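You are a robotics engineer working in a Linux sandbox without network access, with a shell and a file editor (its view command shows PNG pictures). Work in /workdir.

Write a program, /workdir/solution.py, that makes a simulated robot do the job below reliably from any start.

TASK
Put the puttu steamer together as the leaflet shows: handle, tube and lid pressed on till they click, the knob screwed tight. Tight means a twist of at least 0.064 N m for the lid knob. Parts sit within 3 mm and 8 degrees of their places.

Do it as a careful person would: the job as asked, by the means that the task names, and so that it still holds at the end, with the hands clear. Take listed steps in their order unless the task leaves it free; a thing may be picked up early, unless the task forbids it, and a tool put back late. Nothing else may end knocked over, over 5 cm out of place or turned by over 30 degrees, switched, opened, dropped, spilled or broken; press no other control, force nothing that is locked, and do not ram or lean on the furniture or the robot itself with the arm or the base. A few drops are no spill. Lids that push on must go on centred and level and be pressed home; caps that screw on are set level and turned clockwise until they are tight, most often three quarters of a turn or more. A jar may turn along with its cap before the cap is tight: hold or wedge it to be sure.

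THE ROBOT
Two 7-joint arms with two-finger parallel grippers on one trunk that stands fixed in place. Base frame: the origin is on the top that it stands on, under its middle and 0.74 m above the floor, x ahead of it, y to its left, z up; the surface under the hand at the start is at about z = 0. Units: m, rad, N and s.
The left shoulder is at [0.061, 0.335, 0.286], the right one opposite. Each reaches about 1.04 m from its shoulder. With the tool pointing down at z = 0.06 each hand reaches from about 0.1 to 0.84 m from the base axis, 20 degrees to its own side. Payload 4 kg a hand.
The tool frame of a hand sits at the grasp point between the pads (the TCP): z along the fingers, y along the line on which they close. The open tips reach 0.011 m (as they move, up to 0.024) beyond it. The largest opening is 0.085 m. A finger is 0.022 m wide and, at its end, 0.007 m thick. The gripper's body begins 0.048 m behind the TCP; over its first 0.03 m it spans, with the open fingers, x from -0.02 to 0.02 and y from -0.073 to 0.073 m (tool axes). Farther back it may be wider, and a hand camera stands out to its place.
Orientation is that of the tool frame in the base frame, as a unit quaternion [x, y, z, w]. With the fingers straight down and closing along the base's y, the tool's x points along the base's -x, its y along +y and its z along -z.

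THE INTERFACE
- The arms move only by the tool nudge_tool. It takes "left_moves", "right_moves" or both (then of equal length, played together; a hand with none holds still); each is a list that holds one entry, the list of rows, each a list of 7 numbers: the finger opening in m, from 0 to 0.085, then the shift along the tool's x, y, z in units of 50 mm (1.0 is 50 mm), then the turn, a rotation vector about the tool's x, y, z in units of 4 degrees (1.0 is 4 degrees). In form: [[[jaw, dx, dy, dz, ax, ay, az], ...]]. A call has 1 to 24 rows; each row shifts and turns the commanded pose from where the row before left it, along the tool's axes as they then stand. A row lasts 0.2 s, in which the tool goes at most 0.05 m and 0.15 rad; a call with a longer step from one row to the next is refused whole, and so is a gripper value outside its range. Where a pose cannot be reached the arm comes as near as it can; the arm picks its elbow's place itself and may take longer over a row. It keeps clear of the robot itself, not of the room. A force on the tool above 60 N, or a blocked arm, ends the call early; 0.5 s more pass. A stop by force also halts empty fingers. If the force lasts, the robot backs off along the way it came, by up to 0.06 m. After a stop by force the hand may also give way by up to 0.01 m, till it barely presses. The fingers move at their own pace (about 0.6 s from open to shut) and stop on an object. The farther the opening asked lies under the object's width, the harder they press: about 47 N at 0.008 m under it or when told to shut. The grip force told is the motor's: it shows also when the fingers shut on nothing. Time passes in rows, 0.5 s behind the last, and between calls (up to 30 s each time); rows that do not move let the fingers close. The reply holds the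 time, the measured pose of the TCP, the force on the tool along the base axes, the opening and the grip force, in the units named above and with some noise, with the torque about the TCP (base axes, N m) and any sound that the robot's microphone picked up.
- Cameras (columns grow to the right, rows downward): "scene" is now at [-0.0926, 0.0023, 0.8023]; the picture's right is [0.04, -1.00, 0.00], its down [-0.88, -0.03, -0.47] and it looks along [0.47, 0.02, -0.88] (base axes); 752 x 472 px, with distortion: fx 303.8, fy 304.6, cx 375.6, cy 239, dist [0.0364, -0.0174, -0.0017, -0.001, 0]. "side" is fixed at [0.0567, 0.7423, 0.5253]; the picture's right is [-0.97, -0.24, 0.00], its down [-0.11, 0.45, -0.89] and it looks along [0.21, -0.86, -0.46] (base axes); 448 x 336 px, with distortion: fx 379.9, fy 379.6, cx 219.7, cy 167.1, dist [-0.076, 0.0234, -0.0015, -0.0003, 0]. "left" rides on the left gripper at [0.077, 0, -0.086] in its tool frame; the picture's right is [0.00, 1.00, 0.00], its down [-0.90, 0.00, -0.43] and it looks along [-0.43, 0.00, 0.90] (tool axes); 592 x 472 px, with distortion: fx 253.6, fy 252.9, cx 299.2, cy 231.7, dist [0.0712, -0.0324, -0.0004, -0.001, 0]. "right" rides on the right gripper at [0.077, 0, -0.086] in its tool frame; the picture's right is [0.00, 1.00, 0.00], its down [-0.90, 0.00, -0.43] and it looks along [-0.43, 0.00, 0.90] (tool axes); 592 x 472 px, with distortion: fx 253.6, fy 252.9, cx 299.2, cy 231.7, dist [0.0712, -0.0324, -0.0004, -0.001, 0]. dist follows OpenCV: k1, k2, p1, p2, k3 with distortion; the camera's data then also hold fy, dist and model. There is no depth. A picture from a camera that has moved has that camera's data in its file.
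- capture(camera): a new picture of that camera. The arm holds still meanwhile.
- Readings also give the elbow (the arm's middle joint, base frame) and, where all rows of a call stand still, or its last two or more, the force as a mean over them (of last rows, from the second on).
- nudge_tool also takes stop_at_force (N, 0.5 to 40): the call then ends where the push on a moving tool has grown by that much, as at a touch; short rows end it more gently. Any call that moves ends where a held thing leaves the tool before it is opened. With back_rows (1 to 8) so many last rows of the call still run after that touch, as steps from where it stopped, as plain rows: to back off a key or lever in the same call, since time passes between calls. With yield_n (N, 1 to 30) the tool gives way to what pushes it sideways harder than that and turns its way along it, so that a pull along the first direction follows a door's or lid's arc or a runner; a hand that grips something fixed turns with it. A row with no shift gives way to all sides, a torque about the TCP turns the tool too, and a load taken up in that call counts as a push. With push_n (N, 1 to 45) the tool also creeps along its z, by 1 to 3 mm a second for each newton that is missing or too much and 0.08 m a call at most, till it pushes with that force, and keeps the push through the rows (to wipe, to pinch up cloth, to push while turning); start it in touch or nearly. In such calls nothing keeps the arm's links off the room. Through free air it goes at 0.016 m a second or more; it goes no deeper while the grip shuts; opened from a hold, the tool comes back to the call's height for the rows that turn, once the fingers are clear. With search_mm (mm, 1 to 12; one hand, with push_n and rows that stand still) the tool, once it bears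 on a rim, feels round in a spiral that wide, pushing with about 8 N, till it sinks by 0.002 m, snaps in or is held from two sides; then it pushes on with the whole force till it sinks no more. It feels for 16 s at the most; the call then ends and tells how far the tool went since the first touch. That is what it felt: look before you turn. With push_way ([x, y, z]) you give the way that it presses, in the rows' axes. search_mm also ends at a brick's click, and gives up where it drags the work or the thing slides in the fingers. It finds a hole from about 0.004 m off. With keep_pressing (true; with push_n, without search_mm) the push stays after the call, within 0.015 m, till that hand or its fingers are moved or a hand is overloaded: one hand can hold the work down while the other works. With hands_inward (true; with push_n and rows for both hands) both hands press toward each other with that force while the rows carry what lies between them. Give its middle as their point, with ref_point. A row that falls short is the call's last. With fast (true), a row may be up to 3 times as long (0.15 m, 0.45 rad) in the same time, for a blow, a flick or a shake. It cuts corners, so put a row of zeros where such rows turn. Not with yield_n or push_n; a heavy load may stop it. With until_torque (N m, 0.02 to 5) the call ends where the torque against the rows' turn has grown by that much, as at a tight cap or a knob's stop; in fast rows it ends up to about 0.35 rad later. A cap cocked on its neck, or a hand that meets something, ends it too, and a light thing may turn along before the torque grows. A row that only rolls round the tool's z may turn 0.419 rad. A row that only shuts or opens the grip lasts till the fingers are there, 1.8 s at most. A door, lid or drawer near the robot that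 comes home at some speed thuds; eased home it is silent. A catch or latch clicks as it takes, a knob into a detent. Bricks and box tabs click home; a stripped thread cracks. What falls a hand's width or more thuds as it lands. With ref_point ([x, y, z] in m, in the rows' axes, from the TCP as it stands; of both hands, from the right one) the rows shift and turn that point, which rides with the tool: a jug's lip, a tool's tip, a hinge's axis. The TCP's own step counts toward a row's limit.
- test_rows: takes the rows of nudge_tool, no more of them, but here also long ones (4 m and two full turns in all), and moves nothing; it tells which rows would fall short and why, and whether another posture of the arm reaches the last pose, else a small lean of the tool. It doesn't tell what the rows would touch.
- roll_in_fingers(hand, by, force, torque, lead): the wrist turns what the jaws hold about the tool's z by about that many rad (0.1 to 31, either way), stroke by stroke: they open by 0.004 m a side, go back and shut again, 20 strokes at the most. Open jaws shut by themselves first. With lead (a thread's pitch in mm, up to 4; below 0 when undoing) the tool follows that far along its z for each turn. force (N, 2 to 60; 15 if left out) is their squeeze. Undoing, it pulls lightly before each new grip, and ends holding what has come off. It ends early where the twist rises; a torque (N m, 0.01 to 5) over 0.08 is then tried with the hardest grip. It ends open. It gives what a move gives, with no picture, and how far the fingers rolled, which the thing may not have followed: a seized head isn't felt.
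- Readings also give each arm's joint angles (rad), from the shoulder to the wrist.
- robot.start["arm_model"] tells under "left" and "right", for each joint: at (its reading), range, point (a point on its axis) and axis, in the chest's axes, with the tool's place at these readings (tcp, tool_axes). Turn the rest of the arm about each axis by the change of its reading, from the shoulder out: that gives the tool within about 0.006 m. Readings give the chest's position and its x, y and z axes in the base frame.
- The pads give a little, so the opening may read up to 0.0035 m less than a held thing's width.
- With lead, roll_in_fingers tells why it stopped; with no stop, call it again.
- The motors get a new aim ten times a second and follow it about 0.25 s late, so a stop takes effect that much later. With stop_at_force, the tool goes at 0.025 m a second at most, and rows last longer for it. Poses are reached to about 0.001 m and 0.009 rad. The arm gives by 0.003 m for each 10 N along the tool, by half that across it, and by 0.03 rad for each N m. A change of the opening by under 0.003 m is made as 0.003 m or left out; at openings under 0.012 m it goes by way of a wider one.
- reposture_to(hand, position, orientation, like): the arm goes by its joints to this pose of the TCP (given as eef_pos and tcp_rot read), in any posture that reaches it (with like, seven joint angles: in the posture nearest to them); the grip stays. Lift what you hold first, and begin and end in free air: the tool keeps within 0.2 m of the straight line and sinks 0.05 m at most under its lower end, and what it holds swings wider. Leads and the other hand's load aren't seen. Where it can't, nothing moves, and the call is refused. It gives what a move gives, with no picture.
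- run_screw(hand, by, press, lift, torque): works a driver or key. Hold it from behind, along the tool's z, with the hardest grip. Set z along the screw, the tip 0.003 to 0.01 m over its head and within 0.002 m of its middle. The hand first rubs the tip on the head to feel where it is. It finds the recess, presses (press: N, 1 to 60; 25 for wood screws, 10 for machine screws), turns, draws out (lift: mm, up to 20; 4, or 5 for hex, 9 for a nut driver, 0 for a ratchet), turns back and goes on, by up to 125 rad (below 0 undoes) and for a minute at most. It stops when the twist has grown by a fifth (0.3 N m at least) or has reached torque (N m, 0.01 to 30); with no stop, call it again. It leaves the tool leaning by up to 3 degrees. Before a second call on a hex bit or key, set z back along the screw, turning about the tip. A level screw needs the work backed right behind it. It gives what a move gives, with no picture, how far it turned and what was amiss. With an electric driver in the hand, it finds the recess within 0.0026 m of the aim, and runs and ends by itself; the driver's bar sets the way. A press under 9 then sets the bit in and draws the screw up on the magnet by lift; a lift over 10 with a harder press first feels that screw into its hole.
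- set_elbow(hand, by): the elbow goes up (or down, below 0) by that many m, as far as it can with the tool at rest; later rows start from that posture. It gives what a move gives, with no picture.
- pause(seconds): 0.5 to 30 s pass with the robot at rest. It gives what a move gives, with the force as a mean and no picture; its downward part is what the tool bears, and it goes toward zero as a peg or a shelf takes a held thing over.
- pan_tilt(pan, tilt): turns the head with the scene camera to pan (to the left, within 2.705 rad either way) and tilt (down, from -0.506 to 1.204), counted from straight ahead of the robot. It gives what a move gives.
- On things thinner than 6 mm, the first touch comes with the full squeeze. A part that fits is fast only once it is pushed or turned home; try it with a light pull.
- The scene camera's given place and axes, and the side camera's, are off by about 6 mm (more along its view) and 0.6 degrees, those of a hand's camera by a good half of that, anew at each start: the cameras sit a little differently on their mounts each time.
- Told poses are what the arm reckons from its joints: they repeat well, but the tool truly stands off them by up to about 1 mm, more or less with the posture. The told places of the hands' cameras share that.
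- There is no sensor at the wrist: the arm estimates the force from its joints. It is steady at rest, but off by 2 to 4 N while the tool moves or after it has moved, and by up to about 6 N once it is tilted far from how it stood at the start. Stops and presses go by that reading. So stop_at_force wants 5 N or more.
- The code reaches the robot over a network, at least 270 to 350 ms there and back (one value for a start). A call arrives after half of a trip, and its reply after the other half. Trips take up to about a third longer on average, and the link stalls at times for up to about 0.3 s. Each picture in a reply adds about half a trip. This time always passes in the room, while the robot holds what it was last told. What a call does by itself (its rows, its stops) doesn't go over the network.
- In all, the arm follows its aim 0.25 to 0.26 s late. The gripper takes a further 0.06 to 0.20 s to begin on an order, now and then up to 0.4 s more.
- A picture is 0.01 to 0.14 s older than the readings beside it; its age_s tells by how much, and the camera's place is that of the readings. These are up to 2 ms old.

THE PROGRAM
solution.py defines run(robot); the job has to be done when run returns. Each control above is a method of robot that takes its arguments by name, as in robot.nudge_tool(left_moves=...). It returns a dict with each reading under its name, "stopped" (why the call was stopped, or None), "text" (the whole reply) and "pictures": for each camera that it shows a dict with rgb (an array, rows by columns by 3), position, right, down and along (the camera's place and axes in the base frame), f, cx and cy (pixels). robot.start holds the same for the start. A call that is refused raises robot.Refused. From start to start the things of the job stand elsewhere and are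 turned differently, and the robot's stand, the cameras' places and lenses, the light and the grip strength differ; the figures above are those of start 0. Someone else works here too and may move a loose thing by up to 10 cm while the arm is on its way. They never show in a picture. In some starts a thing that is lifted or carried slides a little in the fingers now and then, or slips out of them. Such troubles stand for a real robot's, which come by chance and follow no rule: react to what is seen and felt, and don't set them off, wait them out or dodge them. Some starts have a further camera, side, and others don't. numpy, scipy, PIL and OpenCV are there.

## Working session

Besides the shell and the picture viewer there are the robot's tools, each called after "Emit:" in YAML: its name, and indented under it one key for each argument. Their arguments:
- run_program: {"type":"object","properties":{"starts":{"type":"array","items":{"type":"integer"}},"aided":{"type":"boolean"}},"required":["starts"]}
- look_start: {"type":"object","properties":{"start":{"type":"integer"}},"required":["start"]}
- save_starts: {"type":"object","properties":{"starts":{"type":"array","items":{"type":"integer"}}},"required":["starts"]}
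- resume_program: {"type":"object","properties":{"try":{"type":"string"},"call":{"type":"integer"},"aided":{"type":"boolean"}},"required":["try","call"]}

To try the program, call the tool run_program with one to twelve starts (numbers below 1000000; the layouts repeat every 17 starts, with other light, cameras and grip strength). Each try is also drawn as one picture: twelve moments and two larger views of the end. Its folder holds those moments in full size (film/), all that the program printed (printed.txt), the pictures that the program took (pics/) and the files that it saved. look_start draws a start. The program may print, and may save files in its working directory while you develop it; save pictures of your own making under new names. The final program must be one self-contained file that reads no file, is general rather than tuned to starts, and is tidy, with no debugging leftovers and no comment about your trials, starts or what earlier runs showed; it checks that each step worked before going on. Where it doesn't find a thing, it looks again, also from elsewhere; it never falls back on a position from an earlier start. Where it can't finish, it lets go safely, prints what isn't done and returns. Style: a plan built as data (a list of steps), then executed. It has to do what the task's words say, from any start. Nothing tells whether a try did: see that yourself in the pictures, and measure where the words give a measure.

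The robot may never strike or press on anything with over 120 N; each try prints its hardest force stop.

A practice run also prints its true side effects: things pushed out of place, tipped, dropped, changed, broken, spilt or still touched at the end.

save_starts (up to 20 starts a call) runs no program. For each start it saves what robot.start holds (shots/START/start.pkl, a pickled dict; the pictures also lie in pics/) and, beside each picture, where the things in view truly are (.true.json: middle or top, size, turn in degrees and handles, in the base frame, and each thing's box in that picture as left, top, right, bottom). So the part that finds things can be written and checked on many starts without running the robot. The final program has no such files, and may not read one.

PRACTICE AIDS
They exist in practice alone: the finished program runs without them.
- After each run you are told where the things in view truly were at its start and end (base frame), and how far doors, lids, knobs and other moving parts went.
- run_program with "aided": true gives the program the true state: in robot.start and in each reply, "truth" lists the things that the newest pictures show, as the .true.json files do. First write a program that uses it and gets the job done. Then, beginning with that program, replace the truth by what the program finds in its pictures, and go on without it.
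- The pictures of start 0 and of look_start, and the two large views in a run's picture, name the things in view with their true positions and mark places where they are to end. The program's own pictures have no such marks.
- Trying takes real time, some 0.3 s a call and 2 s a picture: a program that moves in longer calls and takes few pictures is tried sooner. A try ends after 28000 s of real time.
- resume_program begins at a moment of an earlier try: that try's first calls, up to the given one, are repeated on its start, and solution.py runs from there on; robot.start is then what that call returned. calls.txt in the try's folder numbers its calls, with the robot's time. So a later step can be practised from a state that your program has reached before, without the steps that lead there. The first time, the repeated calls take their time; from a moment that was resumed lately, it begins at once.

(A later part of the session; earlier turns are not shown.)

```bash
cd /workdir; cat src/a_head.py src/b_solids.py src/c_parts.py
```

```text
import functools
import itertools
from collections import namedtuple

import cv2
import numpy as np
from scipy.spatial.distance import cdist
from scipy.spatial.transform import Rotation

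MM = 0.001
DEG = np.pi / 180
X, Y, Z = np.eye(3)
HANDS = ("left", "right")


# ---------------------------------------------------------------- rigid poses

def length(v):
    return np.sqrt(np.einsum("...i,...i", v, v))


def unit(v):
    v = np.asarray(v, float)
    return v / np.maximum(length(v), 1e-12)[..., None]


def pose(p=(0, 0, 0), R=np.eye(3)):
    """A pose, or a stack of them, from places and axes."""
    T = np.zeros(np.broadcast_shapes(np.shape(p)[:-1], np.shape(R)[:-2]) + (4, 4))
    T[..., :3, :3], T[..., :3, 3], T[..., 3, 3] = R, p, 1
    return T


def rotation(rotvec):
    return cv2.Rodrigues(np.asarray(rotvec, float).reshape(3, 1))[0]


def rotvec(R):
    return Rotation.from_matrix(R[:3, :3]).as_rotvec()


def turn(axis, angle):
    return pose(R=rotation(np.asarray(axis, float) * angle))


def twist(v):
    """The pose of a small motion: three shifts, then a rotation vector."""
    return pose(v[:3], rotation(v[3:6]))


def untwist(T):
    return np.r_[T[:3, 3], rotvec(T)]


def inverse(T):
    return pose(-T[:3, :3].T @ T[:3, 3], T[:3, :3].T)


def apply(T, points):
    return np.asarray(points) @ T[:3, :3].T + T[:3, 3]


def shifted(T, d):
    """One pose or a stack of them, moved by d in the base's axes."""
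    T = np.array(T)
    T[..., :3, 3] += d
    return T


def angle_between(a, b):
    return np.arccos(np.clip(np.sum(unit(a) * unit(b), axis=-1), -1, 1))


def swing(a, b):
    """The least rotation that takes direction a to direction b."""
    axis = np.cross(a, b)
    if length(axis) < 1e-9:
        axis = np.cross(a, X if abs(unit(a)[0]) < 0.9 else Y)
    return rotation(unit(axis) * angle_between(a, b))


def frame(z, x):
    """Axes whose z is given and whose x is as near to the given x as can be."""
    z = unit(z)
    y = unit(np.cross(z, x))
    return np.stack(np.broadcast_arrays(np.cross(y, z), y, z), -1)


def heading(angle):
    return np.stack([np.cos(angle), np.sin(angle), 0.0 * angle], -1)


def gap(A, B):
    """The distance and the angle between two poses."""
    return length(A[:3, 3] - B[:3, 3]), length(rotvec(A[:3, :3].T @ B[:3, :3]))


def between(A, B, s):
    R = A[:3, :3] @ rotation(s * rotvec(A[:3, :3].T @ B[:3, :3]))
    return pose((1 - s) * A[:3, 3] + s * B[:3, 3], R)


# ---------------------------------------------------------------- solids

class Outline:
    """A plane figure (loops of corners, in m, solid on their left) with its signed distance."""

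    RIM = 25 * MM

    def __init__(self, *loops):
        self.loops = [np.asarray(loop, float) for loop in loops]
        corners = np.vstack(self.loops)
        self.low, self.high = corners.min(0) - self.RIM, corners.max(0) + self.RIM
        self.cell = max(0.2 * MM, np.sqrt(np.prod(self.high - self.low)) / 500)
        solid = np.zeros(np.ceil((self.high - self.low) / self.cell).astype(int)[::-1] + 2, np.uint8)
        cv2.fillPoly(solid, [np.round((loop - self.low) / self.cell * 16).astype(np.int32)
                             for loop in self.loops], 1, shift=4)
        outside, inside = (cv2.distanceTransform(m, cv2.DIST_L2, cv2.DIST_MASK_PRECISE)
                           for m in (1 - solid, solid))
        self.table = np.where(solid, 1 - inside, outside) * self.cell

    def distance(self, q):
        near = np.clip(q, self.low, self.high)
        cell = ((near - self.low) / self.cell + 0.5).astype(int)
        d, beyond = self.table[cell[..., 1], cell[..., 0]], length(q - near)
        return np.where(beyond > 0, np.sqrt(d * d + beyond * (beyond + 2 * self.RIM)), d)


def outward(a, b):
    d = unit(b - a)
    return np.stack([d[..., 1], -d[..., 0]], -1)


def spaced(a, b, pitch):
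    count = int(np.ceil(length(b - a) / pitch))
    return a + np.outer((np.arange(count) + 0.5) / count, b - a)


class Lathe:
    """A solid of revolution about z, from the (radius, height) corners of its section in mm."""

    def __init__(self, section):
        self.a = np.array(section, float) * MM
        self.b = np.roll(self.a, -1, 0)
        self.outline = Outline(np.where(self.a[:, :1] > 0, self.a, self.a - [5 * MM, 0]))

    def distance(self, p):
        return self.outline.distance(np.stack([np.hypot(p[..., 0], p[..., 1]), p[..., 2]], -1))

    @functools.cache
    def lines(self, pitch):
        """Rows of (angle, radius, height, normals before and after) on the rims, and of points on the flanks."""
        rims, flanks = [], []
        normals = outward(self.a, self.b)
        for a, b, before, n in zip(self.a, self.b, np.roll(normals, 1, 0), normals):
            if a[0] > 0:
                angles = np.linspace(0, 2 * np.pi, max(12, int(2 * np.pi * a[0] / pitch)), endpoint=False)
                rims += [(angle, *a, *before, *n) for angle in angles]
            if min(a[0], b[0]) > 0 and n[0] > 0.1:
                flanks += [(*p, *n) for p in spaced(a, b, pitch)]
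        return np.array(rims).T, np.array(flanks).T

    def edges(self, eye, pitch):
        """Points, directions and outward normals of the sharp rims, and of the outline seen from eye."""
        (angle, r, z, ar, az, br, bz), (fr, fz, nr, nz) = self.lines(pitch)
        out = eye[0] * np.cos(angle) + eye[1] * np.sin(angle) - r
        grazed = (ar * out + az * (eye[2] - z)) * (br * out + bz * (eye[2] - z)) < 0
        keep = grazed | (ar * br + az * bz < np.cos(35 * DEG))
        found = [self.ring(angle[keep], r[keep], z[keep], unit(np.c_[ar + br, az + bz][keep]).T)]
        c = (nr * fr - nz * (eye[2] - fz)) / (nr * max(np.hypot(*eye[:2]), 1e-6))
        ok = abs(c) < 0.98
        for side in (-1, 1):
            angle = np.arctan2(eye[1], eye[0]) + side * np.arccos(c[ok])
            found.append(self.ring(angle, fr[ok], fz[ok], (nr[ok], nz[ok]), (-nz[ok], nr[ok])))
        return [np.vstack(column) for column in zip(*found)]

    @staticmethod
    def ring(angle, r, z, normal=(0, 0), way=None):
        c, s, one = np.cos(angle), np.sin(angle), np.ones_like(angle)
        along = (-s, c, 0 * one) if way is None else (way[0] * c, way[0] * s, way[1] * one)
        return [np.column_stack(v) for v in
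                ((r * c, r * s, z * one), along, (normal[0] * c, normal[0] * s, normal[1] * one))]

    def skin(self, pitch):
        section = np.vstack([self.a] + [spaced(a, b, pitch) for a, b in zip(self.a, self.b) if a[0] + b[0] > 0])
        return np.vstack([self.ring(np.linspace(0, 2 * np.pi, 1 + int(2 * np.pi * r / pitch), False), r, z)[0]
                          for r, z in section])

    def pieces(self, pitch):
        """Sets of points whose hulls together hold the solid."""
        points = self.skin(pitch)
        cuts = np.linspace(points[:, 2].min(), points[:, 2].max(), 2 + len(self.a) // 5)
        return [points[(points[:, 2] > a - pitch) & (points[:, 2] < b + pitch)] for a, b in itertools.pairwise(cuts)]


class Prism:
    """A plane figure (loops of corners in mm) drawn out along z between two heights in mm."""

    def __init__(self, loops, low, high):
        self.outline = Outline(*(np.array(loop, float) * MM for loop in loops))
        self.low, self.high = low * MM, high * MM

    def distance(self, p):
        flat = self.outline.distance(p[..., :2])
        tall = np.maximum(self.low - p[..., 2], p[..., 2] - self.high)
        return np.minimum(np.maximum(flat, tall), 0) + np.hypot(np.maximum(flat, 0), np.maximum(tall, 0))

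    @functools.cache
    def lines(self, pitch):
        found = []
        for loop in self.outline.loops:
            for before, a, b in zip(np.roll(loop, 1, 0), loop, np.roll(loop, -1, 0)):
                n, m = np.r_[outward(a, b), 0], np.r_[outward(before, a), 0]
                lines = [(np.r_[a, self.low], np.r_[b, self.low], n - Z),
                         (np.r_[a, self.high], np.r_[b, self.high], n + Z)]
                if np.cross(m, n)[2] > 0.5:
                    lines.append((np.r_[a, self.low], np.r_[a, self.high], n + m))
                found += [(p, unit(q1 - q0), unit(normal))
                          for q0, q1, normal in lines for p in spaced(q0, q1, pitch)]
        return list(np.array(found).transpose(1, 0, 2))

    def edges(self, eye, pitch):
        return self.lines(pitch)

    def skin(self, pitch):
        corners = np.vstack(self.outline.loops)
        spans = zip(np.r_[corners.min(0), self.low], np.r_[corners.max(0), self.high])
        grid = np.stack(np.meshgrid(*(np.linspace(a, b, 2 + int((b - a) / pitch)) for a, b in spans)), -1)
        grid = grid.reshape(-1, 3)
        return np.vstack([grid[abs(self.distance(grid) + pitch / 2) < pitch / 2 + self.outline.cell],
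                          self.lines(pitch)[0]])

    def pieces(self, pitch):
        return [np.vstack([self.lines(pitch)[0], *([(*p, self.low), (*p, self.high)] for p in self.outline.loops[0])])]


def rectangle(x0, x1, y0, y1):
    return [(x0, y0), (x1, y0), (x1, y1), (x0, y1)]


def block(x0, x1, y0, y1, z0, z1):
    return Prism([rectangle(x0, x1, y0, y1)], z0, z1)


class Moved:
    """A solid at a pose."""

    def __init__(self, solid, T):
        self.solid, self.T, self.back = solid, T, inverse(T)

    def distance(self, p):
        return self.solid.distance(apply(self.back, p))

    def edges(self, eye, pitch):
        points, ways, normals = self.solid.edges(apply(self.back, eye), pitch)
        return apply(self.T, points), ways @ self.T[:3, :3].T, normals @ self.T[:3, :3].T

    def skin(self, pitch):
        return apply(self.T, self.solid.skin(pitch))

    def pieces(self, pitch):
        return [apply(self.T, piece) for piece in self.solid.pieces(pitch)]


class Shape:
    """A rigid thing made of solids."""

    def __init__(self, *solids, pitch=4 * MM):
        self.solids, self.skins = solids, {}
        self.points = self.skin(pitch)
        self.corners = [piece for s in solids for piece in s.pieces(2 * pitch)]
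        self.centre = (self.points.min(0) + self.points.max(0)) / 2
        self.radius = length(self.points - self.centre).max() + MM

    def distance(self, p):
        return np.min([s.distance(p) for s in self.solids], 0)

    def edges(self, eye, pitch):
        return [np.vstack(column) for column in zip(*(s.edges(eye, pitch) for s in self.solids))]

    def skin(self, pitch):
        if pitch not in self.skins:
            self.skins[pitch] = np.vstack([s.skin(pitch) for s in self.solids])
        return self.skins[pitch]

    def pieces(self, pitch):
        return self.corners

    def hides(self, points, eye):
        """Which points have some of this shape between them and the eye (all in its own axes)."""
        way = unit(eye - points)
        mid = np.sum((self.centre - points) * way, 1)
        room = self.radius ** 2 - np.sum((self.centre - points) ** 2, 1) + mid ** 2
        half = np.sqrt(np.maximum(room, 0))
        t, end = np.maximum(mid - half, 0), np.minimum(mid + half, length(eye - points))
        hidden = np.zeros(len(points), bool)
        live = np.flatnonzero((room > 0) & (t < end))
        for step in range(40):
            if not len(live):
                break
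            d = self.distance(points[live] + way[live] * t[live, None])
            hidden[live] = d <= 0
            t[live] += np.maximum(d, (0.6 + 0.1 * step) * MM)
            live = live[(d > 0) & (t[live] < end[live])]
        return hidden


# ---------------------------------------------------------------- the steamer's parts (sizes in mm)

def pipe(inner, outer, height):
    return Lathe([(inner, 0), (outer, 0), (outer, height), (inner, height)])


SHAPES = {
    "pot": Shape(
        Lathe([(0, 0), (42, 0), (52, 6), (60, 14), (64, 24), (65, 34), (63.6, 44), (60.3, 54), (54, 64), (47.5, 72),
               (36, 79), (28, 82), (30, 82), (30, 87.5), (23, 87.5), (23, 112), (20.2, 112), (20.2, 85.5), (0, 85.5)]),
        block(59, 88, -9, 9, 52.5, 57.7), block(79.4, 84.4, -7, 7, 57.7, 75.6)),
    "handle": Shape(
        Prism([rectangle(-8, 8, -13, 13), rectangle(-2.9, 2.9, -7.4, 7.4)[::-1]], 0, 22),
        Prism([[(8, -8), (93, -12.1), (102, -7), (102, 7), (93, 12.1), (8, 8)]], 0, 16)),
    "ring": Shape(pipe(23.2, 29, 9)),
    "disc": Shape(Lathe([(0, 0), (18.5, 0), (18.5, 6.7), (22.3, 6.7), (22.3, 9), (6, 9), (6, 25), (0, 25)])),
    "tube": Shape(Lathe([(23.4, 0), (26, 0), (26, 38), (28.4, 38), (28.4, 42.5), (26, 42.5), (26, 140), (23.4, 140)])),
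    "sleeve": Shape(pipe(26.7, 30, 58)),
    "lid": Shape(Lathe([(26.4, 0), (29.4, 0), (29.4, 13), (2.5, 13), (2.5, 21), (0, 21), (0, 10), (26.4, 10)])),
    "knob": Shape(Lathe([(3, 0), (8, 0), (8, 10), (13, 10), (13, 22), (0, 22), (0, 9), (3, 9)])),
    "board": Shape(block(-85, 85, -125, 125, 0, 10), pitch=20 * MM),
    "leaflet": Shape(Moved(Prism([[(0, 0), (191, 0), (135, 265)]], -210, 210), turn(X, 90 * DEG)), pitch=20 * MM),
}

FINISHES = {"leaflet": "paper", "pot": "steel", "tube": "steel", "ring": "orange", "sleeve": "brown",
            "handle": "black", "lid": "steel", "disc": "steel", "knob": "black", "board": "board"}
STANDING = ("leaflet", "pot", "board")


def tipped(tilts, step):
    """The axes of a round part at these tilts, in directions a step apart (degrees)."""
    return [rotation(heading(angle) * tilt * DEG) for tilt in tilts
            for angle in np.linspace(0, 2 * np.pi, max(1, round(360 * np.sin(tilt * DEG) / step)), endpoint=False)]


def turned(yaws, rolls=(0,)):
    return [rotation(Z * yaw * DEG) @ rotation(X * roll * DEG) for roll in rolls for yaw in yaws]


WAYS_TO_LIE = {
    "leaflet": turned(range(-18, 19, 3)), "board": turned(range(0, 180, 5)), "pot": turned(range(0, 360, 10)),
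    "handle": turned(range(0, 360, 12), (0, 90, 180, 270)), "tube": tipped((0, 91, 180), 8),
    "ring": tipped((0, 18, 36), 16), "sleeve": tipped((0, 14, 90), 15), "lid": tipped((0, 18, 36, 90, 162), 18),
    "disc": tipped((0, 28, 60, 135, 160), 22), "knob": tipped((0, 25, 66, 90, 155, 180), 24),
}
```

```bash
cd /workdir; cat src/d_kin.py src/e_hand.py src/f_room.py src/g_arm.py
```

```text
# ---------------------------------------------------------------- the arms' kinematics

def about(axis, angles):
    """Rotation matrices about one axis for an array of angles."""
    K = np.array([[0, -axis[2], axis[1]], [axis[2], 0, -axis[0]], [-axis[1], axis[0], 0]])
    return np.eye(3) + np.sin(angles)[:, None, None] * K + (1 - np.cos(angles))[:, None, None] * (K @ K)


def wrap(a):
    return (a + np.pi) % (2 * np.pi) - np.pi


class Chain:
    """A seven-joint arm whose joints turn about z and y in turn when it stands upright."""

    def __init__(self, model, chest):
        self.points = apply(chest, model["point"])
        self.axes = unit(np.array(model["axis"]) @ chest[:3, :3].T)
        self.tool = chest @ pose(model["tcp"], frame(model["tool_axes"][2], model["tool_axes"][0]))
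        self.low, self.high = np.array(model["range"]).T
        points, axes, tool = self.forward(-np.array([model["at"]]))
        self.points, self.axes, self.tool = points[0], axes[0], tool[0]
        self.signs = np.sign([axis @ (Y if k % 2 else Z) for k, axis in enumerate(self.axes)])
        self.shoulder = np.r_[self.points[0, :2], self.points[1, 2]]
        self.upper, self.lower, self.hand = np.diff(np.r_[self.points[1::2, 2], self.tool[2, 3]])

    def forward(self, q):
        """Joint places, joint axes and the tool's pose for each row of joint angles."""
        R, p = np.tile(np.eye(3), (len(q), 1, 1)), np.zeros((len(q), 3))
        points, axes = [], []
        for k in range(7):
            points.append(R @ self.points[k] + p)
            axes.append(R @ self.axes[k])
            R = R @ about(self.axes[k], q[:, k])
            p = points[-1] - R @ self.points[k]
        tool = np.tile(np.eye(4), (len(q), 1, 1))
        tool[:, :3, :3], tool[:, :3, 3] = R @ self.tool[:3, :3], R @ self.tool[:3, 3] + p
        return np.stack(points, 1), np.stack(axes, 1), tool

    def settle(self, q, goals, rounds=5):
        """The postures nearest to q that reach the goals, and which of them do."""
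        for k in range(rounds + 1):
            points, axes, tool = self.forward(q)
            spin = 0.5 * np.cross(tool[:, :3, :3], goals[:, :3, :3], axis=1).sum(2)
            error = np.c_[goals[:, :3, 3] - tool[:, :3, 3], spin]
            if k == rounds:
                return q, abs(error).max(1) < 1e-3
            J = np.concatenate([np.cross(axes, tool[:, None, :3, 3] - points), axes], 2)
            step = J @ np.linalg.solve(J.transpose(0, 2, 1) @ J + 2e-5 * np.eye(6), error[..., None])
            q = q + np.clip(step[..., 0], -0.4, 0.4)

    def solve(self, goals, swivel, flip):
        """Postures for the goals, the elbow swung from its top by swivel, the wrist bent by flip's sign."""
        reach = goals[:, :3, 3] - self.hand * goals[:, :3, 2] - self.shoulder
        d, way = np.linalg.norm(reach, axis=1), unit(reach)
        along = np.clip((self.upper ** 2 - self.lower ** 2 + d * d) / (2 * d), -self.upper, self.upper)
        top = unit(Z - way * way[:, 2:])
        out = top * np.cos(swivel)[:, None] + np.cross(way, top) * np.sin(swivel)[:, None]
        elbow = way * along[:, None] + out * np.sqrt(self.upper ** 2 - along ** 2)[:, None]
        u, w = unit(elbow), unit(reach - elbow)
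        hinge = np.cross(out, way) * self.signs[3]
        R = np.stack([np.cross(hinge, u), hinge, u], 2)
        front = np.where(np.sum(u[:, :2] * way[:, :2], 1) > 0, 1, -1)
        bend = angle_between(u, w) * self.signs[3]
        wrist = (R @ about(Y, bend)).transpose(0, 2, 1) @ goals[:, :3, :3] @ self.tool[:3, :3].T
        q = np.column_stack([*self.euler(R, front * self.signs[3]), bend, *self.euler(wrist, flip)])
        q, ok = self.settle(q * self.signs, goals)
        return wrap(q), ok

    @staticmethod
    def euler(R, sign):
        return (np.arctan2(sign * R[:, 1, 2], sign * R[:, 0, 2]), sign * np.arccos(np.clip(R[:, 2, 2], -1, 1)),
                np.arctan2(sign * R[:, 2, 1], -sign * R[:, 2, 0]))

    def slack(self, q):
        """How far each posture is from the nearest joint limit."""
        return np.minimum(q - self.low, self.high - q).min(-1)


# ---------------------------------------------------------------- the robot's bulk, as balls (x, y, z, radius)

WIDEST = 0.085
LENS = pose((0.077, 0, -0.086), frame((-0.43, 0, 0.90), Y))


def beads(a, b, count):
    return np.linspace(a, b, count, dtype=float)


def fingertip(opening):
    """How far the fingertips reach beyond the TCP at this opening."""
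    return np.sqrt(0.06 ** 2 - (opening / 2 - 0.005) ** 2) - 0.0358


@functools.cache
def hand_balls(opening):
    """The gripper with its camera and the wrist's last link, in the tool's axes."""
    s, tip = opening / 2 / MM, fingertip(opening) / MM
    swung = np.arctan2(tip + 32, s - 5) - np.arctan2(43, 37.5)
    knee = (30.6 + 31.7 * np.cos(swung - 0.12), -83 + 31.7 * np.sin(swung - 0.12))
    finger = [[(x, s + y, tip, 0) for x in (-11, -5.5, 0, 5.5, 11) for y in (0, 7)]]
    for x in (-7.5, 0, 7.5):
        finger.append(beads((x, s + 3.5, tip - 3.5, 3.5), (x, s + 3.5, tip - 33, 3.5), 6))
    for side in (-1, 1):
        finger += [beads((2 * side, s + 7, tip - 21, 6), (5 * side, s + 15, tip - 44, 9), 3),
                   beads((13 * side, s + 8, tip - 45, 7), (13 * side, 13, -72, 7), 5),
                   beads((7 * side, s + 25, tip - 51, 8), (7 * side, *knee, 9), 5)]
    finger = np.vstack(finger)
    body = [[(x, y, -67, 15) for x in (-14, 14) for y in (-14, 0, 14)],
            [(0, y, -80, 23) for y in (-22, 22)], beads((0, 0, -100, 41), (0, 0, -255, 42), 6),
            [(-44, y, z, 15) for y in (-8, 8) for z in (-86, -104)], beads((40, 0, -102, 9), (65, 0, -102, 9), 3),
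            beads((80, 0, -93, 19), (86, 0, -105, 19), 2), [(54, y, -146, 21) for y in (-32, -11, 11, 32)]]
    return np.vstack([finger, finger * (1, -1, 1, 1), *body]) * MM


def arm_balls(joints):
    """The upper arm and the forearm, from the joints' places of each posture."""
    shoulder, elbow, wrist = joints[:, 1, None], joints[:, 3, None], joints[:, 5, None]
    centres = np.concatenate([shoulder + np.linspace(0.2, 1, 7)[:, None] * (elbow - shoulder),
                              elbow + np.linspace(1 / 6, 1, 6)[:, None] * (wrist - elbow)], 1)
    radii = np.array([66, 66, 62, 62, 62, 66, 68, 62, 55, 48, 46, 54, 58]) * MM
    return np.concatenate([centres, np.broadcast_to(radii[:, None], (len(joints), len(radii), 1))], 2)


def carried(tools, balls):
    """Balls given in the tool's axes, for each of the tool's poses."""
    centres = balls[:, :3] @ tools[:, :3, :3].transpose(0, 2, 1) + tools[:, None, :3, 3]
    return np.concatenate([centres, np.broadcast_to(balls[:, 3:], (len(tools), len(balls), 1))], 2)


def bundles(balls):
    """Larger balls that each hold a group of neighbours, and the group of each given ball."""
    return split_up(np.ascontiguousarray(balls).tobytes())


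@functools.lru_cache(64)
def split_up(data):
    balls = np.frombuffer(data).reshape(-1, 4)
    hulls, groups, waiting = [], np.zeros(len(balls), int), [np.arange(len(balls))]
    while waiting:
        members = waiting.pop()
        centres, radii = balls[members, :3], balls[members, 3]
        low, high = centres.min(0), centres.max(0)
        size = (length(centres - (low + high) / 2) + radii).max()
        if size < max(0.05, 1.3 * radii.max()) or len(members) < 6:
            groups[members] = len(hulls)
            hulls.append(np.r_[(low + high) / 2, size])
        else:
            lower = (centres < (low + high) / 2)[:, np.argmax(high - low)]
            waiting += [members[lower], members[~lower]]
    return np.array(hulls), groups


def foot_balls(chain):
    return beads((*chain.shoulder[:2], 0.03, 0.056), (*chain.shoulder, 0.066), 7)


MAST = np.vstack([[(0, 0, 0.03, 0.06), (0.035, 0, 0.12, 0.045), (-0.08, 0, 0.82, 0.11)],
                  beads((-0.01, 0, 0.1, 0.045), (-0.06, 0, 0.75, 0.045), 14)])


# ---------------------------------------------------------------- what is known of the room

class Trouble(Exception):
    """Something went wrong that a fresh attempt may mend."""


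class Room:
    """The table's bounds and the poses of what stands on it."""

    DEPTH, SHELF_DEPTH, SHELF_HEIGHT = 0.8, 0.37, 0.77

    def __init__(self):
        self.back, self.right, self.left = 0.62, -0.55, 0.6
        self.floor = 0.0
        self.boards = []
        self.poses = {}
        self.mounted = {}
        self.lost = {}
        self.steamer = SHAPES["pot"]

    bounds = property(lambda self: np.array([(self.back - self.DEPTH, self.right), (self.back, self.left)]))

    def mount(self, name, place):
        """Count a part to the steamer, at a place in the pot's axes, or (with None) no longer."""
        self.poses.pop(name, None)
        self.mounted.pop(name, None)
        if place is not None:
            self.mounted[name] = place
        self.steamer = Shape(SHAPES["pot"], *(Moved(SHAPES[n], T) for n, T in self.mounted.items()))

    def shape(self, name):
        return self.steamer if name == "pot" else SHAPES[name]

    def things(self, but=()):
        named = [*self.poses.items(), *(("board", T) for T in self.boards)]
        return [(name, self.shape(name), T) for name, T in named if name not in but]

    def ground(self, p):
        """The height of the table or of a board under these points."""
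        height = np.zeros(p.shape[:-1])
        for T in self.boards:
            height[SHAPES["board"].distance(apply(inverse(T), p) * (1, 1, 0) + 5 * MM * Z) <= 0] = 10 * MM
        return height

    def clearance(self, balls, but=()):
        """How far each ball is from the table, the walls, the wall shelf and the things (0.05 m at most)."""
        (x, y, z), r = np.moveaxis(balls[..., :3], -1, 0), balls[..., 3]
        shelf = np.maximum(self.back - self.SHELF_DEPTH - x, self.SHELF_HEIGHT - z)
        d = np.minimum.reduce([z - self.floor, self.back - x, y - self.right, self.left - y, shelf]) - r
        for name, shape, T in self.things(but):
            near = length(balls[..., :3] - apply(T, shape.centre)) - r < shape.radius + 0.05
            if near.any():
                off = shape.distance(apply(inverse(T), balls[near][:, :3])) - r[near]
                d[near] = np.minimum(d[near], off - (10 * MM if name == "leaflet" else 0))
        return np.minimum(d, 0.05)


def apart(balls, others):
    """How far each ball is from the other balls (0.05 m at most)."""
    def gaps(a, b):
        return cdist(a[:, :3], b[:, :3]) - a[:, 3:] - b[:, 3]

    flat, (hulls, groups) = balls.reshape(-1, 4), bundles(others)
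    near, d = gaps(flat, hulls) < 0.05, np.full(len(flat), 0.05)
    for k in np.flatnonzero(near.any(0)):
        d[near[:, k]] = np.minimum(d[near[:, k]], gaps(flat[near[:, k]], others[groups == k]).min(1))
    return d.reshape(balls.shape[:-1])


# ---------------------------------------------------------------- moving the arms

class Dropped(Trouble):
    """The held part left the fingers."""


Load = namedtuple("Load", "name place")
Reach = namedtuple("Reach", "cost q")


class Arm:
    """One arm: its readings, what it holds, and moves that keep clear of the room and the other arm."""

    SWIVELS = (0.0, 0.35, -0.35, 0.7, -0.7, 1.1, -1.1)
    ROOMY = 0.02

    def __init__(self, rig, hand):
        self.rig, self.room, self.hand = rig, rig.room, hand
        start = rig.robot.start
        self.chain = Chain(start["arm_model"][hand], pose(start["chest position"], np.array(start["chest axes"]).T))
        self.side = np.sign(self.chain.shoulder[1])
        self.jaw, self.load, self.busy = WIDEST, None, False
        rest = pose((0.30, self.side * 0.37, 0.33), frame(-Z, heading(self.side * 30 * DEG)))
        self.rest = self.chain.solve(rest[None], np.zeros(1), np.ones(1))[0][0]

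    other = property(lambda self: next(a for a in self.rig.arms if a is not self))
    q = property(lambda self: np.array(self.reading("joint angles")))
    tool = property(lambda self: pose(self.reading("eef_pos"), Rotation.from_quat(self.reading("tcp_rot")).as_matrix()))
    width = property(lambda self: self.reading("gripper_width"))

    def reading(self, name):
        return self.rig.readings[f"{self.hand}_{name}"]

    def bulk(self, opening=None, load=None):
        """The hand's balls in the tool's axes, with what it holds."""
        if opening is None:
            opening, load = self.width, self.load
        balls = hand_balls(round(opening, 3))
        if load is None:
            return balls
        skin = apply(load.place, SHAPES[load.name].skin(12 * MM))
        return np.vstack([balls, np.c_[skin, np.full(len(skin), 2 * MM)]])

    def balls(self, q=None, loaded=True):
        """All of the arm's balls in the base's axes, as it stands or in another posture."""
        joints, _, tools = self.chain.forward((self.q if q is None else q)[None])
        hand = carried(self.tool[None] if q is None else tools, self.bulk() if loaded else self.bulk(self.width))
        return np.vstack([arm_balls(joints)[0], hand[0]])

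    def obstacles(self, as_it_stands=False):
        """The rest of the robot; the other arm is taken to be at rest unless it has work to do."""
        other = self.other
        return np.vstack([self.rig.fixed, other.balls(None if as_it_stands or other.busy else other.rest)])

    def clearance(self, balls, obstacles, but=()):
        return np.minimum(self.room.clearance(balls, but), apart(balls, obstacles))

    def link_room(self, joints, tools, obstacles):
        """The clearance of the upper arm and the forearm, also from the hand."""
        links = arm_balls(joints)
        palm = tools[:, None, :3, 3] - tools[:, None, :3, 2] * np.array([0.02, 0.09, 0.16])[:, None]
        fold = (length(palm[:, :, None] - links[:, None, :6, :3]) - 0.15).min((1, 2))
        return np.minimum(self.clearance(links[:, 2:], obstacles).min(1), fold)

    def hand_room(self, tools, bulk, obstacles, but=()):
        """The clearance of the hand's bulk at each pose, told up to a little over what counts as roomy."""
        hulls, groups = bundles(bulk)
        near = (self.clearance(carried(tools, hulls), obstacles, but) < 1.5 * self.ROOMY)[:, groups]
        clear = np.full(near.shape, 1.5 * self.ROOMY)
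        if near.any():
            clear[near] = self.clearance(carried(tools, bulk)[near], obstacles, but)
        return np.minimum(clear.min(1), 1.5 * self.ROOMY)

    def reach(self, goals, also=(), obstacles=None, since=None):
        """For each goal the cheapest posture that can go on through the poses in also, and its cost."""
        obstacles = self.obstacles() if obstacles is None else obstacles
        choices = np.array(list(itertools.product(range(len(goals)), self.SWIVELS, (1, -1)))).reshape(-1, 3)
        index = choices[:, 0].astype(int)
        q, ok = self.chain.solve(goals[index], choices[:, 1], choices[:, 2])
        worst = np.full(len(q), np.inf)
        going = q.copy()
        for stage in (goals, *also):
            live = np.flatnonzero(ok)
            going[live], there = self.chain.settle(going[live], stage[index[live]], 0 if stage is goals else 5)
            joints, _, tools = self.chain.forward(going[live])
            margin = np.minimum((self.chain.slack(going[live]) - 0.06) / 0.25,
                                (self.link_room(joints, tools, obstacles) - self.ROOMY) / 0.03)
            ok[live] = there & (margin > 0) & (abs(going[live, 5]) > 0.15)
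            worst[live] = np.minimum(worst[live], margin)
        way = abs(q - (self.q if since is None else since))
        cramped = np.clip(0.25 - self.chain.forward(q)[0][:, 5, 0], 0, None) + 0.1 * np.clip(abs(q[:, 4]) - 1.6, 0, None)
        cost = (0.5 * way.max(1) + 0.1 * way.sum(1) + 0.8 * choices[:, 1] ** 2 + 8 * cramped
                + 2 * np.clip(1 - worst, 0, 1))
        cost = np.where(ok, cost, np.inf).reshape(len(goals), 2 * len(self.SWIVELS))
        return Reach(cost.min(1), q[cost.argmin(1) + cost.shape[1] * np.arange(len(goals))])

    def route(self, goal):
        """Postures that lead from here to the goal through free air, or None."""
        bulk, obstacles = self.bulk(), self.obstacles(True)

        def room(q):
            joints, _, tools = self.chain.forward(q)
            return np.minimum(self.link_room(joints, tools, obstacles), self.hand_room(tools, bulk, obstacles))

        ends = np.array([self.q, goal])
        at_ends = room(ends)
        if at_ends[1] < 0:
            return None

        def free(a, b):
            q = np.linspace(a, b, 2 + int(abs(b - a) @ (25, 25, 20, 20, 15, 15, 5)))
            needed = np.clip(at_ends - 2 * MM + 0.05 * abs(q[:, None] - ends).max(2), None, self.ROOMY).min(1)
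            return (room(q[::4]) > needed[::4]).all() and (room(q) > needed).all()

        tools = self.chain.forward(ends)[2]
        hints = [self.chain.settle(ends, shifted(tools, lift * Z))[0] for lift in (0.06, 0.14, 0.24)]
        return connect(*ends, free, hints, (self.chain.low + 0.08, self.chain.high - 0.08), self.rig.dice)

    def travel(self, goal, onward=()):
        """Go by the joints to a posture, if there is a way; the other arm makes room, also for the onward poses."""
        other = self.other
        if not other.busy:
            wanted = np.vstack([self.balls(goal), *carried(np.reshape(onward, (-1, 4, 4)), self.bulk())])
            if apart(wanted, other.balls()).min() < 0.05:
                other.park()
        return self.follow(self.route(goal)) or (not other.busy and other.park() and self.follow(self.route(goal)))

    def park(self):
        """Go to rest at the side; tells whether the arm moved."""
        return abs(self.q - self.rest).max() > 0.05 and self.follow(self.route(self.rest))

    def follow(self, route):
        for a, b in itertools.pairwise(route or ()):
            for q in np.linspace(a, b, 2 + int(abs(b - a).max() / 0.9))[1:]:
                self.swing_to(q)
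        return route is not None

    def swing_to(self, q, splits=2):
        T = self.chain.forward(q[None])[2][0]
        try:
            self.call("reposture_to", hand=self.hand, position=T[:3, 3].tolist(), like=q.tolist(),
                      orientation=Rotation.from_matrix(T[:3, :3]).as_quat().tolist())
        except self.rig.robot.Refused as refusal:
            if not splits:
                raise Trouble(f"the {self.hand} arm refuses a move: {refusal}")
            self.swing_to((self.q + q) / 2, splits - 1)
            self.swing_to(q, splits - 1)

    def move(self, goal, step=0.02, still=0, **options):
        """Take the tool straight to a pose; tells whether a touch ended the move."""
        start = self.tool
        distance, angle = gap(start, goal)
        count = int(max(1, np.ceil(distance / step), np.ceil(angle / 0.1)))
        poses = [between(start, goal, k / count) for k in range(count + 1)]
        steps = [untwist(inverse(a) @ b) for a, b in zip(poses, poses[1:])] + [np.zeros(6)] * still
        rows = [[float(self.jaw), *(v[:3] / 0.05).tolist(), *(v[3:] / (4 * DEG)).tolist()] for v in steps]
        return any(self.call("nudge_tool", **{f"{self.hand}_moves": [rows[k:k + 24]]}, **options)
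                   for k in range(0, len(rows), 24))

    def grip(self, opening):
        self.jaw = opening
        self.move(self.tool)

    def call(self, control, **arguments):
        """Run a control; tells whether it ended at a touch, and raises where it ended badly."""
        reply = self.rig.call(control, **arguments)
        stopped = reply["stopped"] or ""
        if "left the tool" in stopped and self.load is None:
            return False
        if "left the tool" in stopped:
            name, self.load = self.load.name, None
            self.room.lost[name] = self.tool[:3, 3]
            raise Dropped(f"the {name} left the fingers")
        faults = [key for key in reply if "out of reach" in key or "leant on" in key]
        if faults or (stopped and "changed by as much" not in stopped):
            raise Trouble(f"the {self.hand} arm stopped: {stopped or faults[0]}")
        return bool(stopped)


def connect(start, goal, free, hints, limits, dice):
    """A free way between two postures: straight, by a pair of hinted postures, or where two random trees meet."""
    def shortened(way):
        if len(way) < 3:
            return way
        return way[:1] + shortened(way[next(k for k in range(len(way) - 1, 0, -1) if k == 1 or free(way[0], way[k])):])

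    for way in ([start, goal], *([start, *np.clip(pair, *limits), goal] for pair in hints)):
        if all(free(a, b) for a, b in itertools.pairwise(way)):
            return shortened(way)
    trees = [[[start]], [[goal]]]
    for k in range(300):
        mine, theirs = trees[k % 2], trees[1 - k % 2]
        aim = np.clip(start + dice.random() * (goal - start) + dice.normal(0, 0.3 + k / 300, 7), *limits)
        branch = min(mine, key=lambda way: length(way[-1] - aim))
        tip = branch[-1] + (aim - branch[-1]) * min(1, dice.uniform(0.15, 0.9) / length(aim - branch[-1]))
        if not free(branch[-1], tip):
            continue
        mine.append(branch + [tip])
        meet = min(theirs, key=lambda way: length(way[-1] - tip))
        if free(tip, meet[-1]):
            return shortened((mine[-1] + meet[::-1])[::1 if k % 2 == 0 else -1])
    return None


class Rig:
    """The robot's two arms, its newest readings and the sounds that it has heard."""

    def __init__(self, robot, room):
        self.robot, self.room = robot, room
        self.readings, self.sounds = dict(robot.start), []
        self.dice = np.random.default_rng(0)
        self.arms = [Arm(self, hand) for hand in HANDS]
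        self.fixed = np.vstack([MAST, *(foot_balls(arm.chain) for arm in self.arms)])

    def call(self, control, **arguments):
        reply = getattr(self.robot, control)(**arguments)
        self.readings.update(reply)
        if reply.get("heard"):
            self.sounds.append(str(reply["heard"]))
        return reply
```

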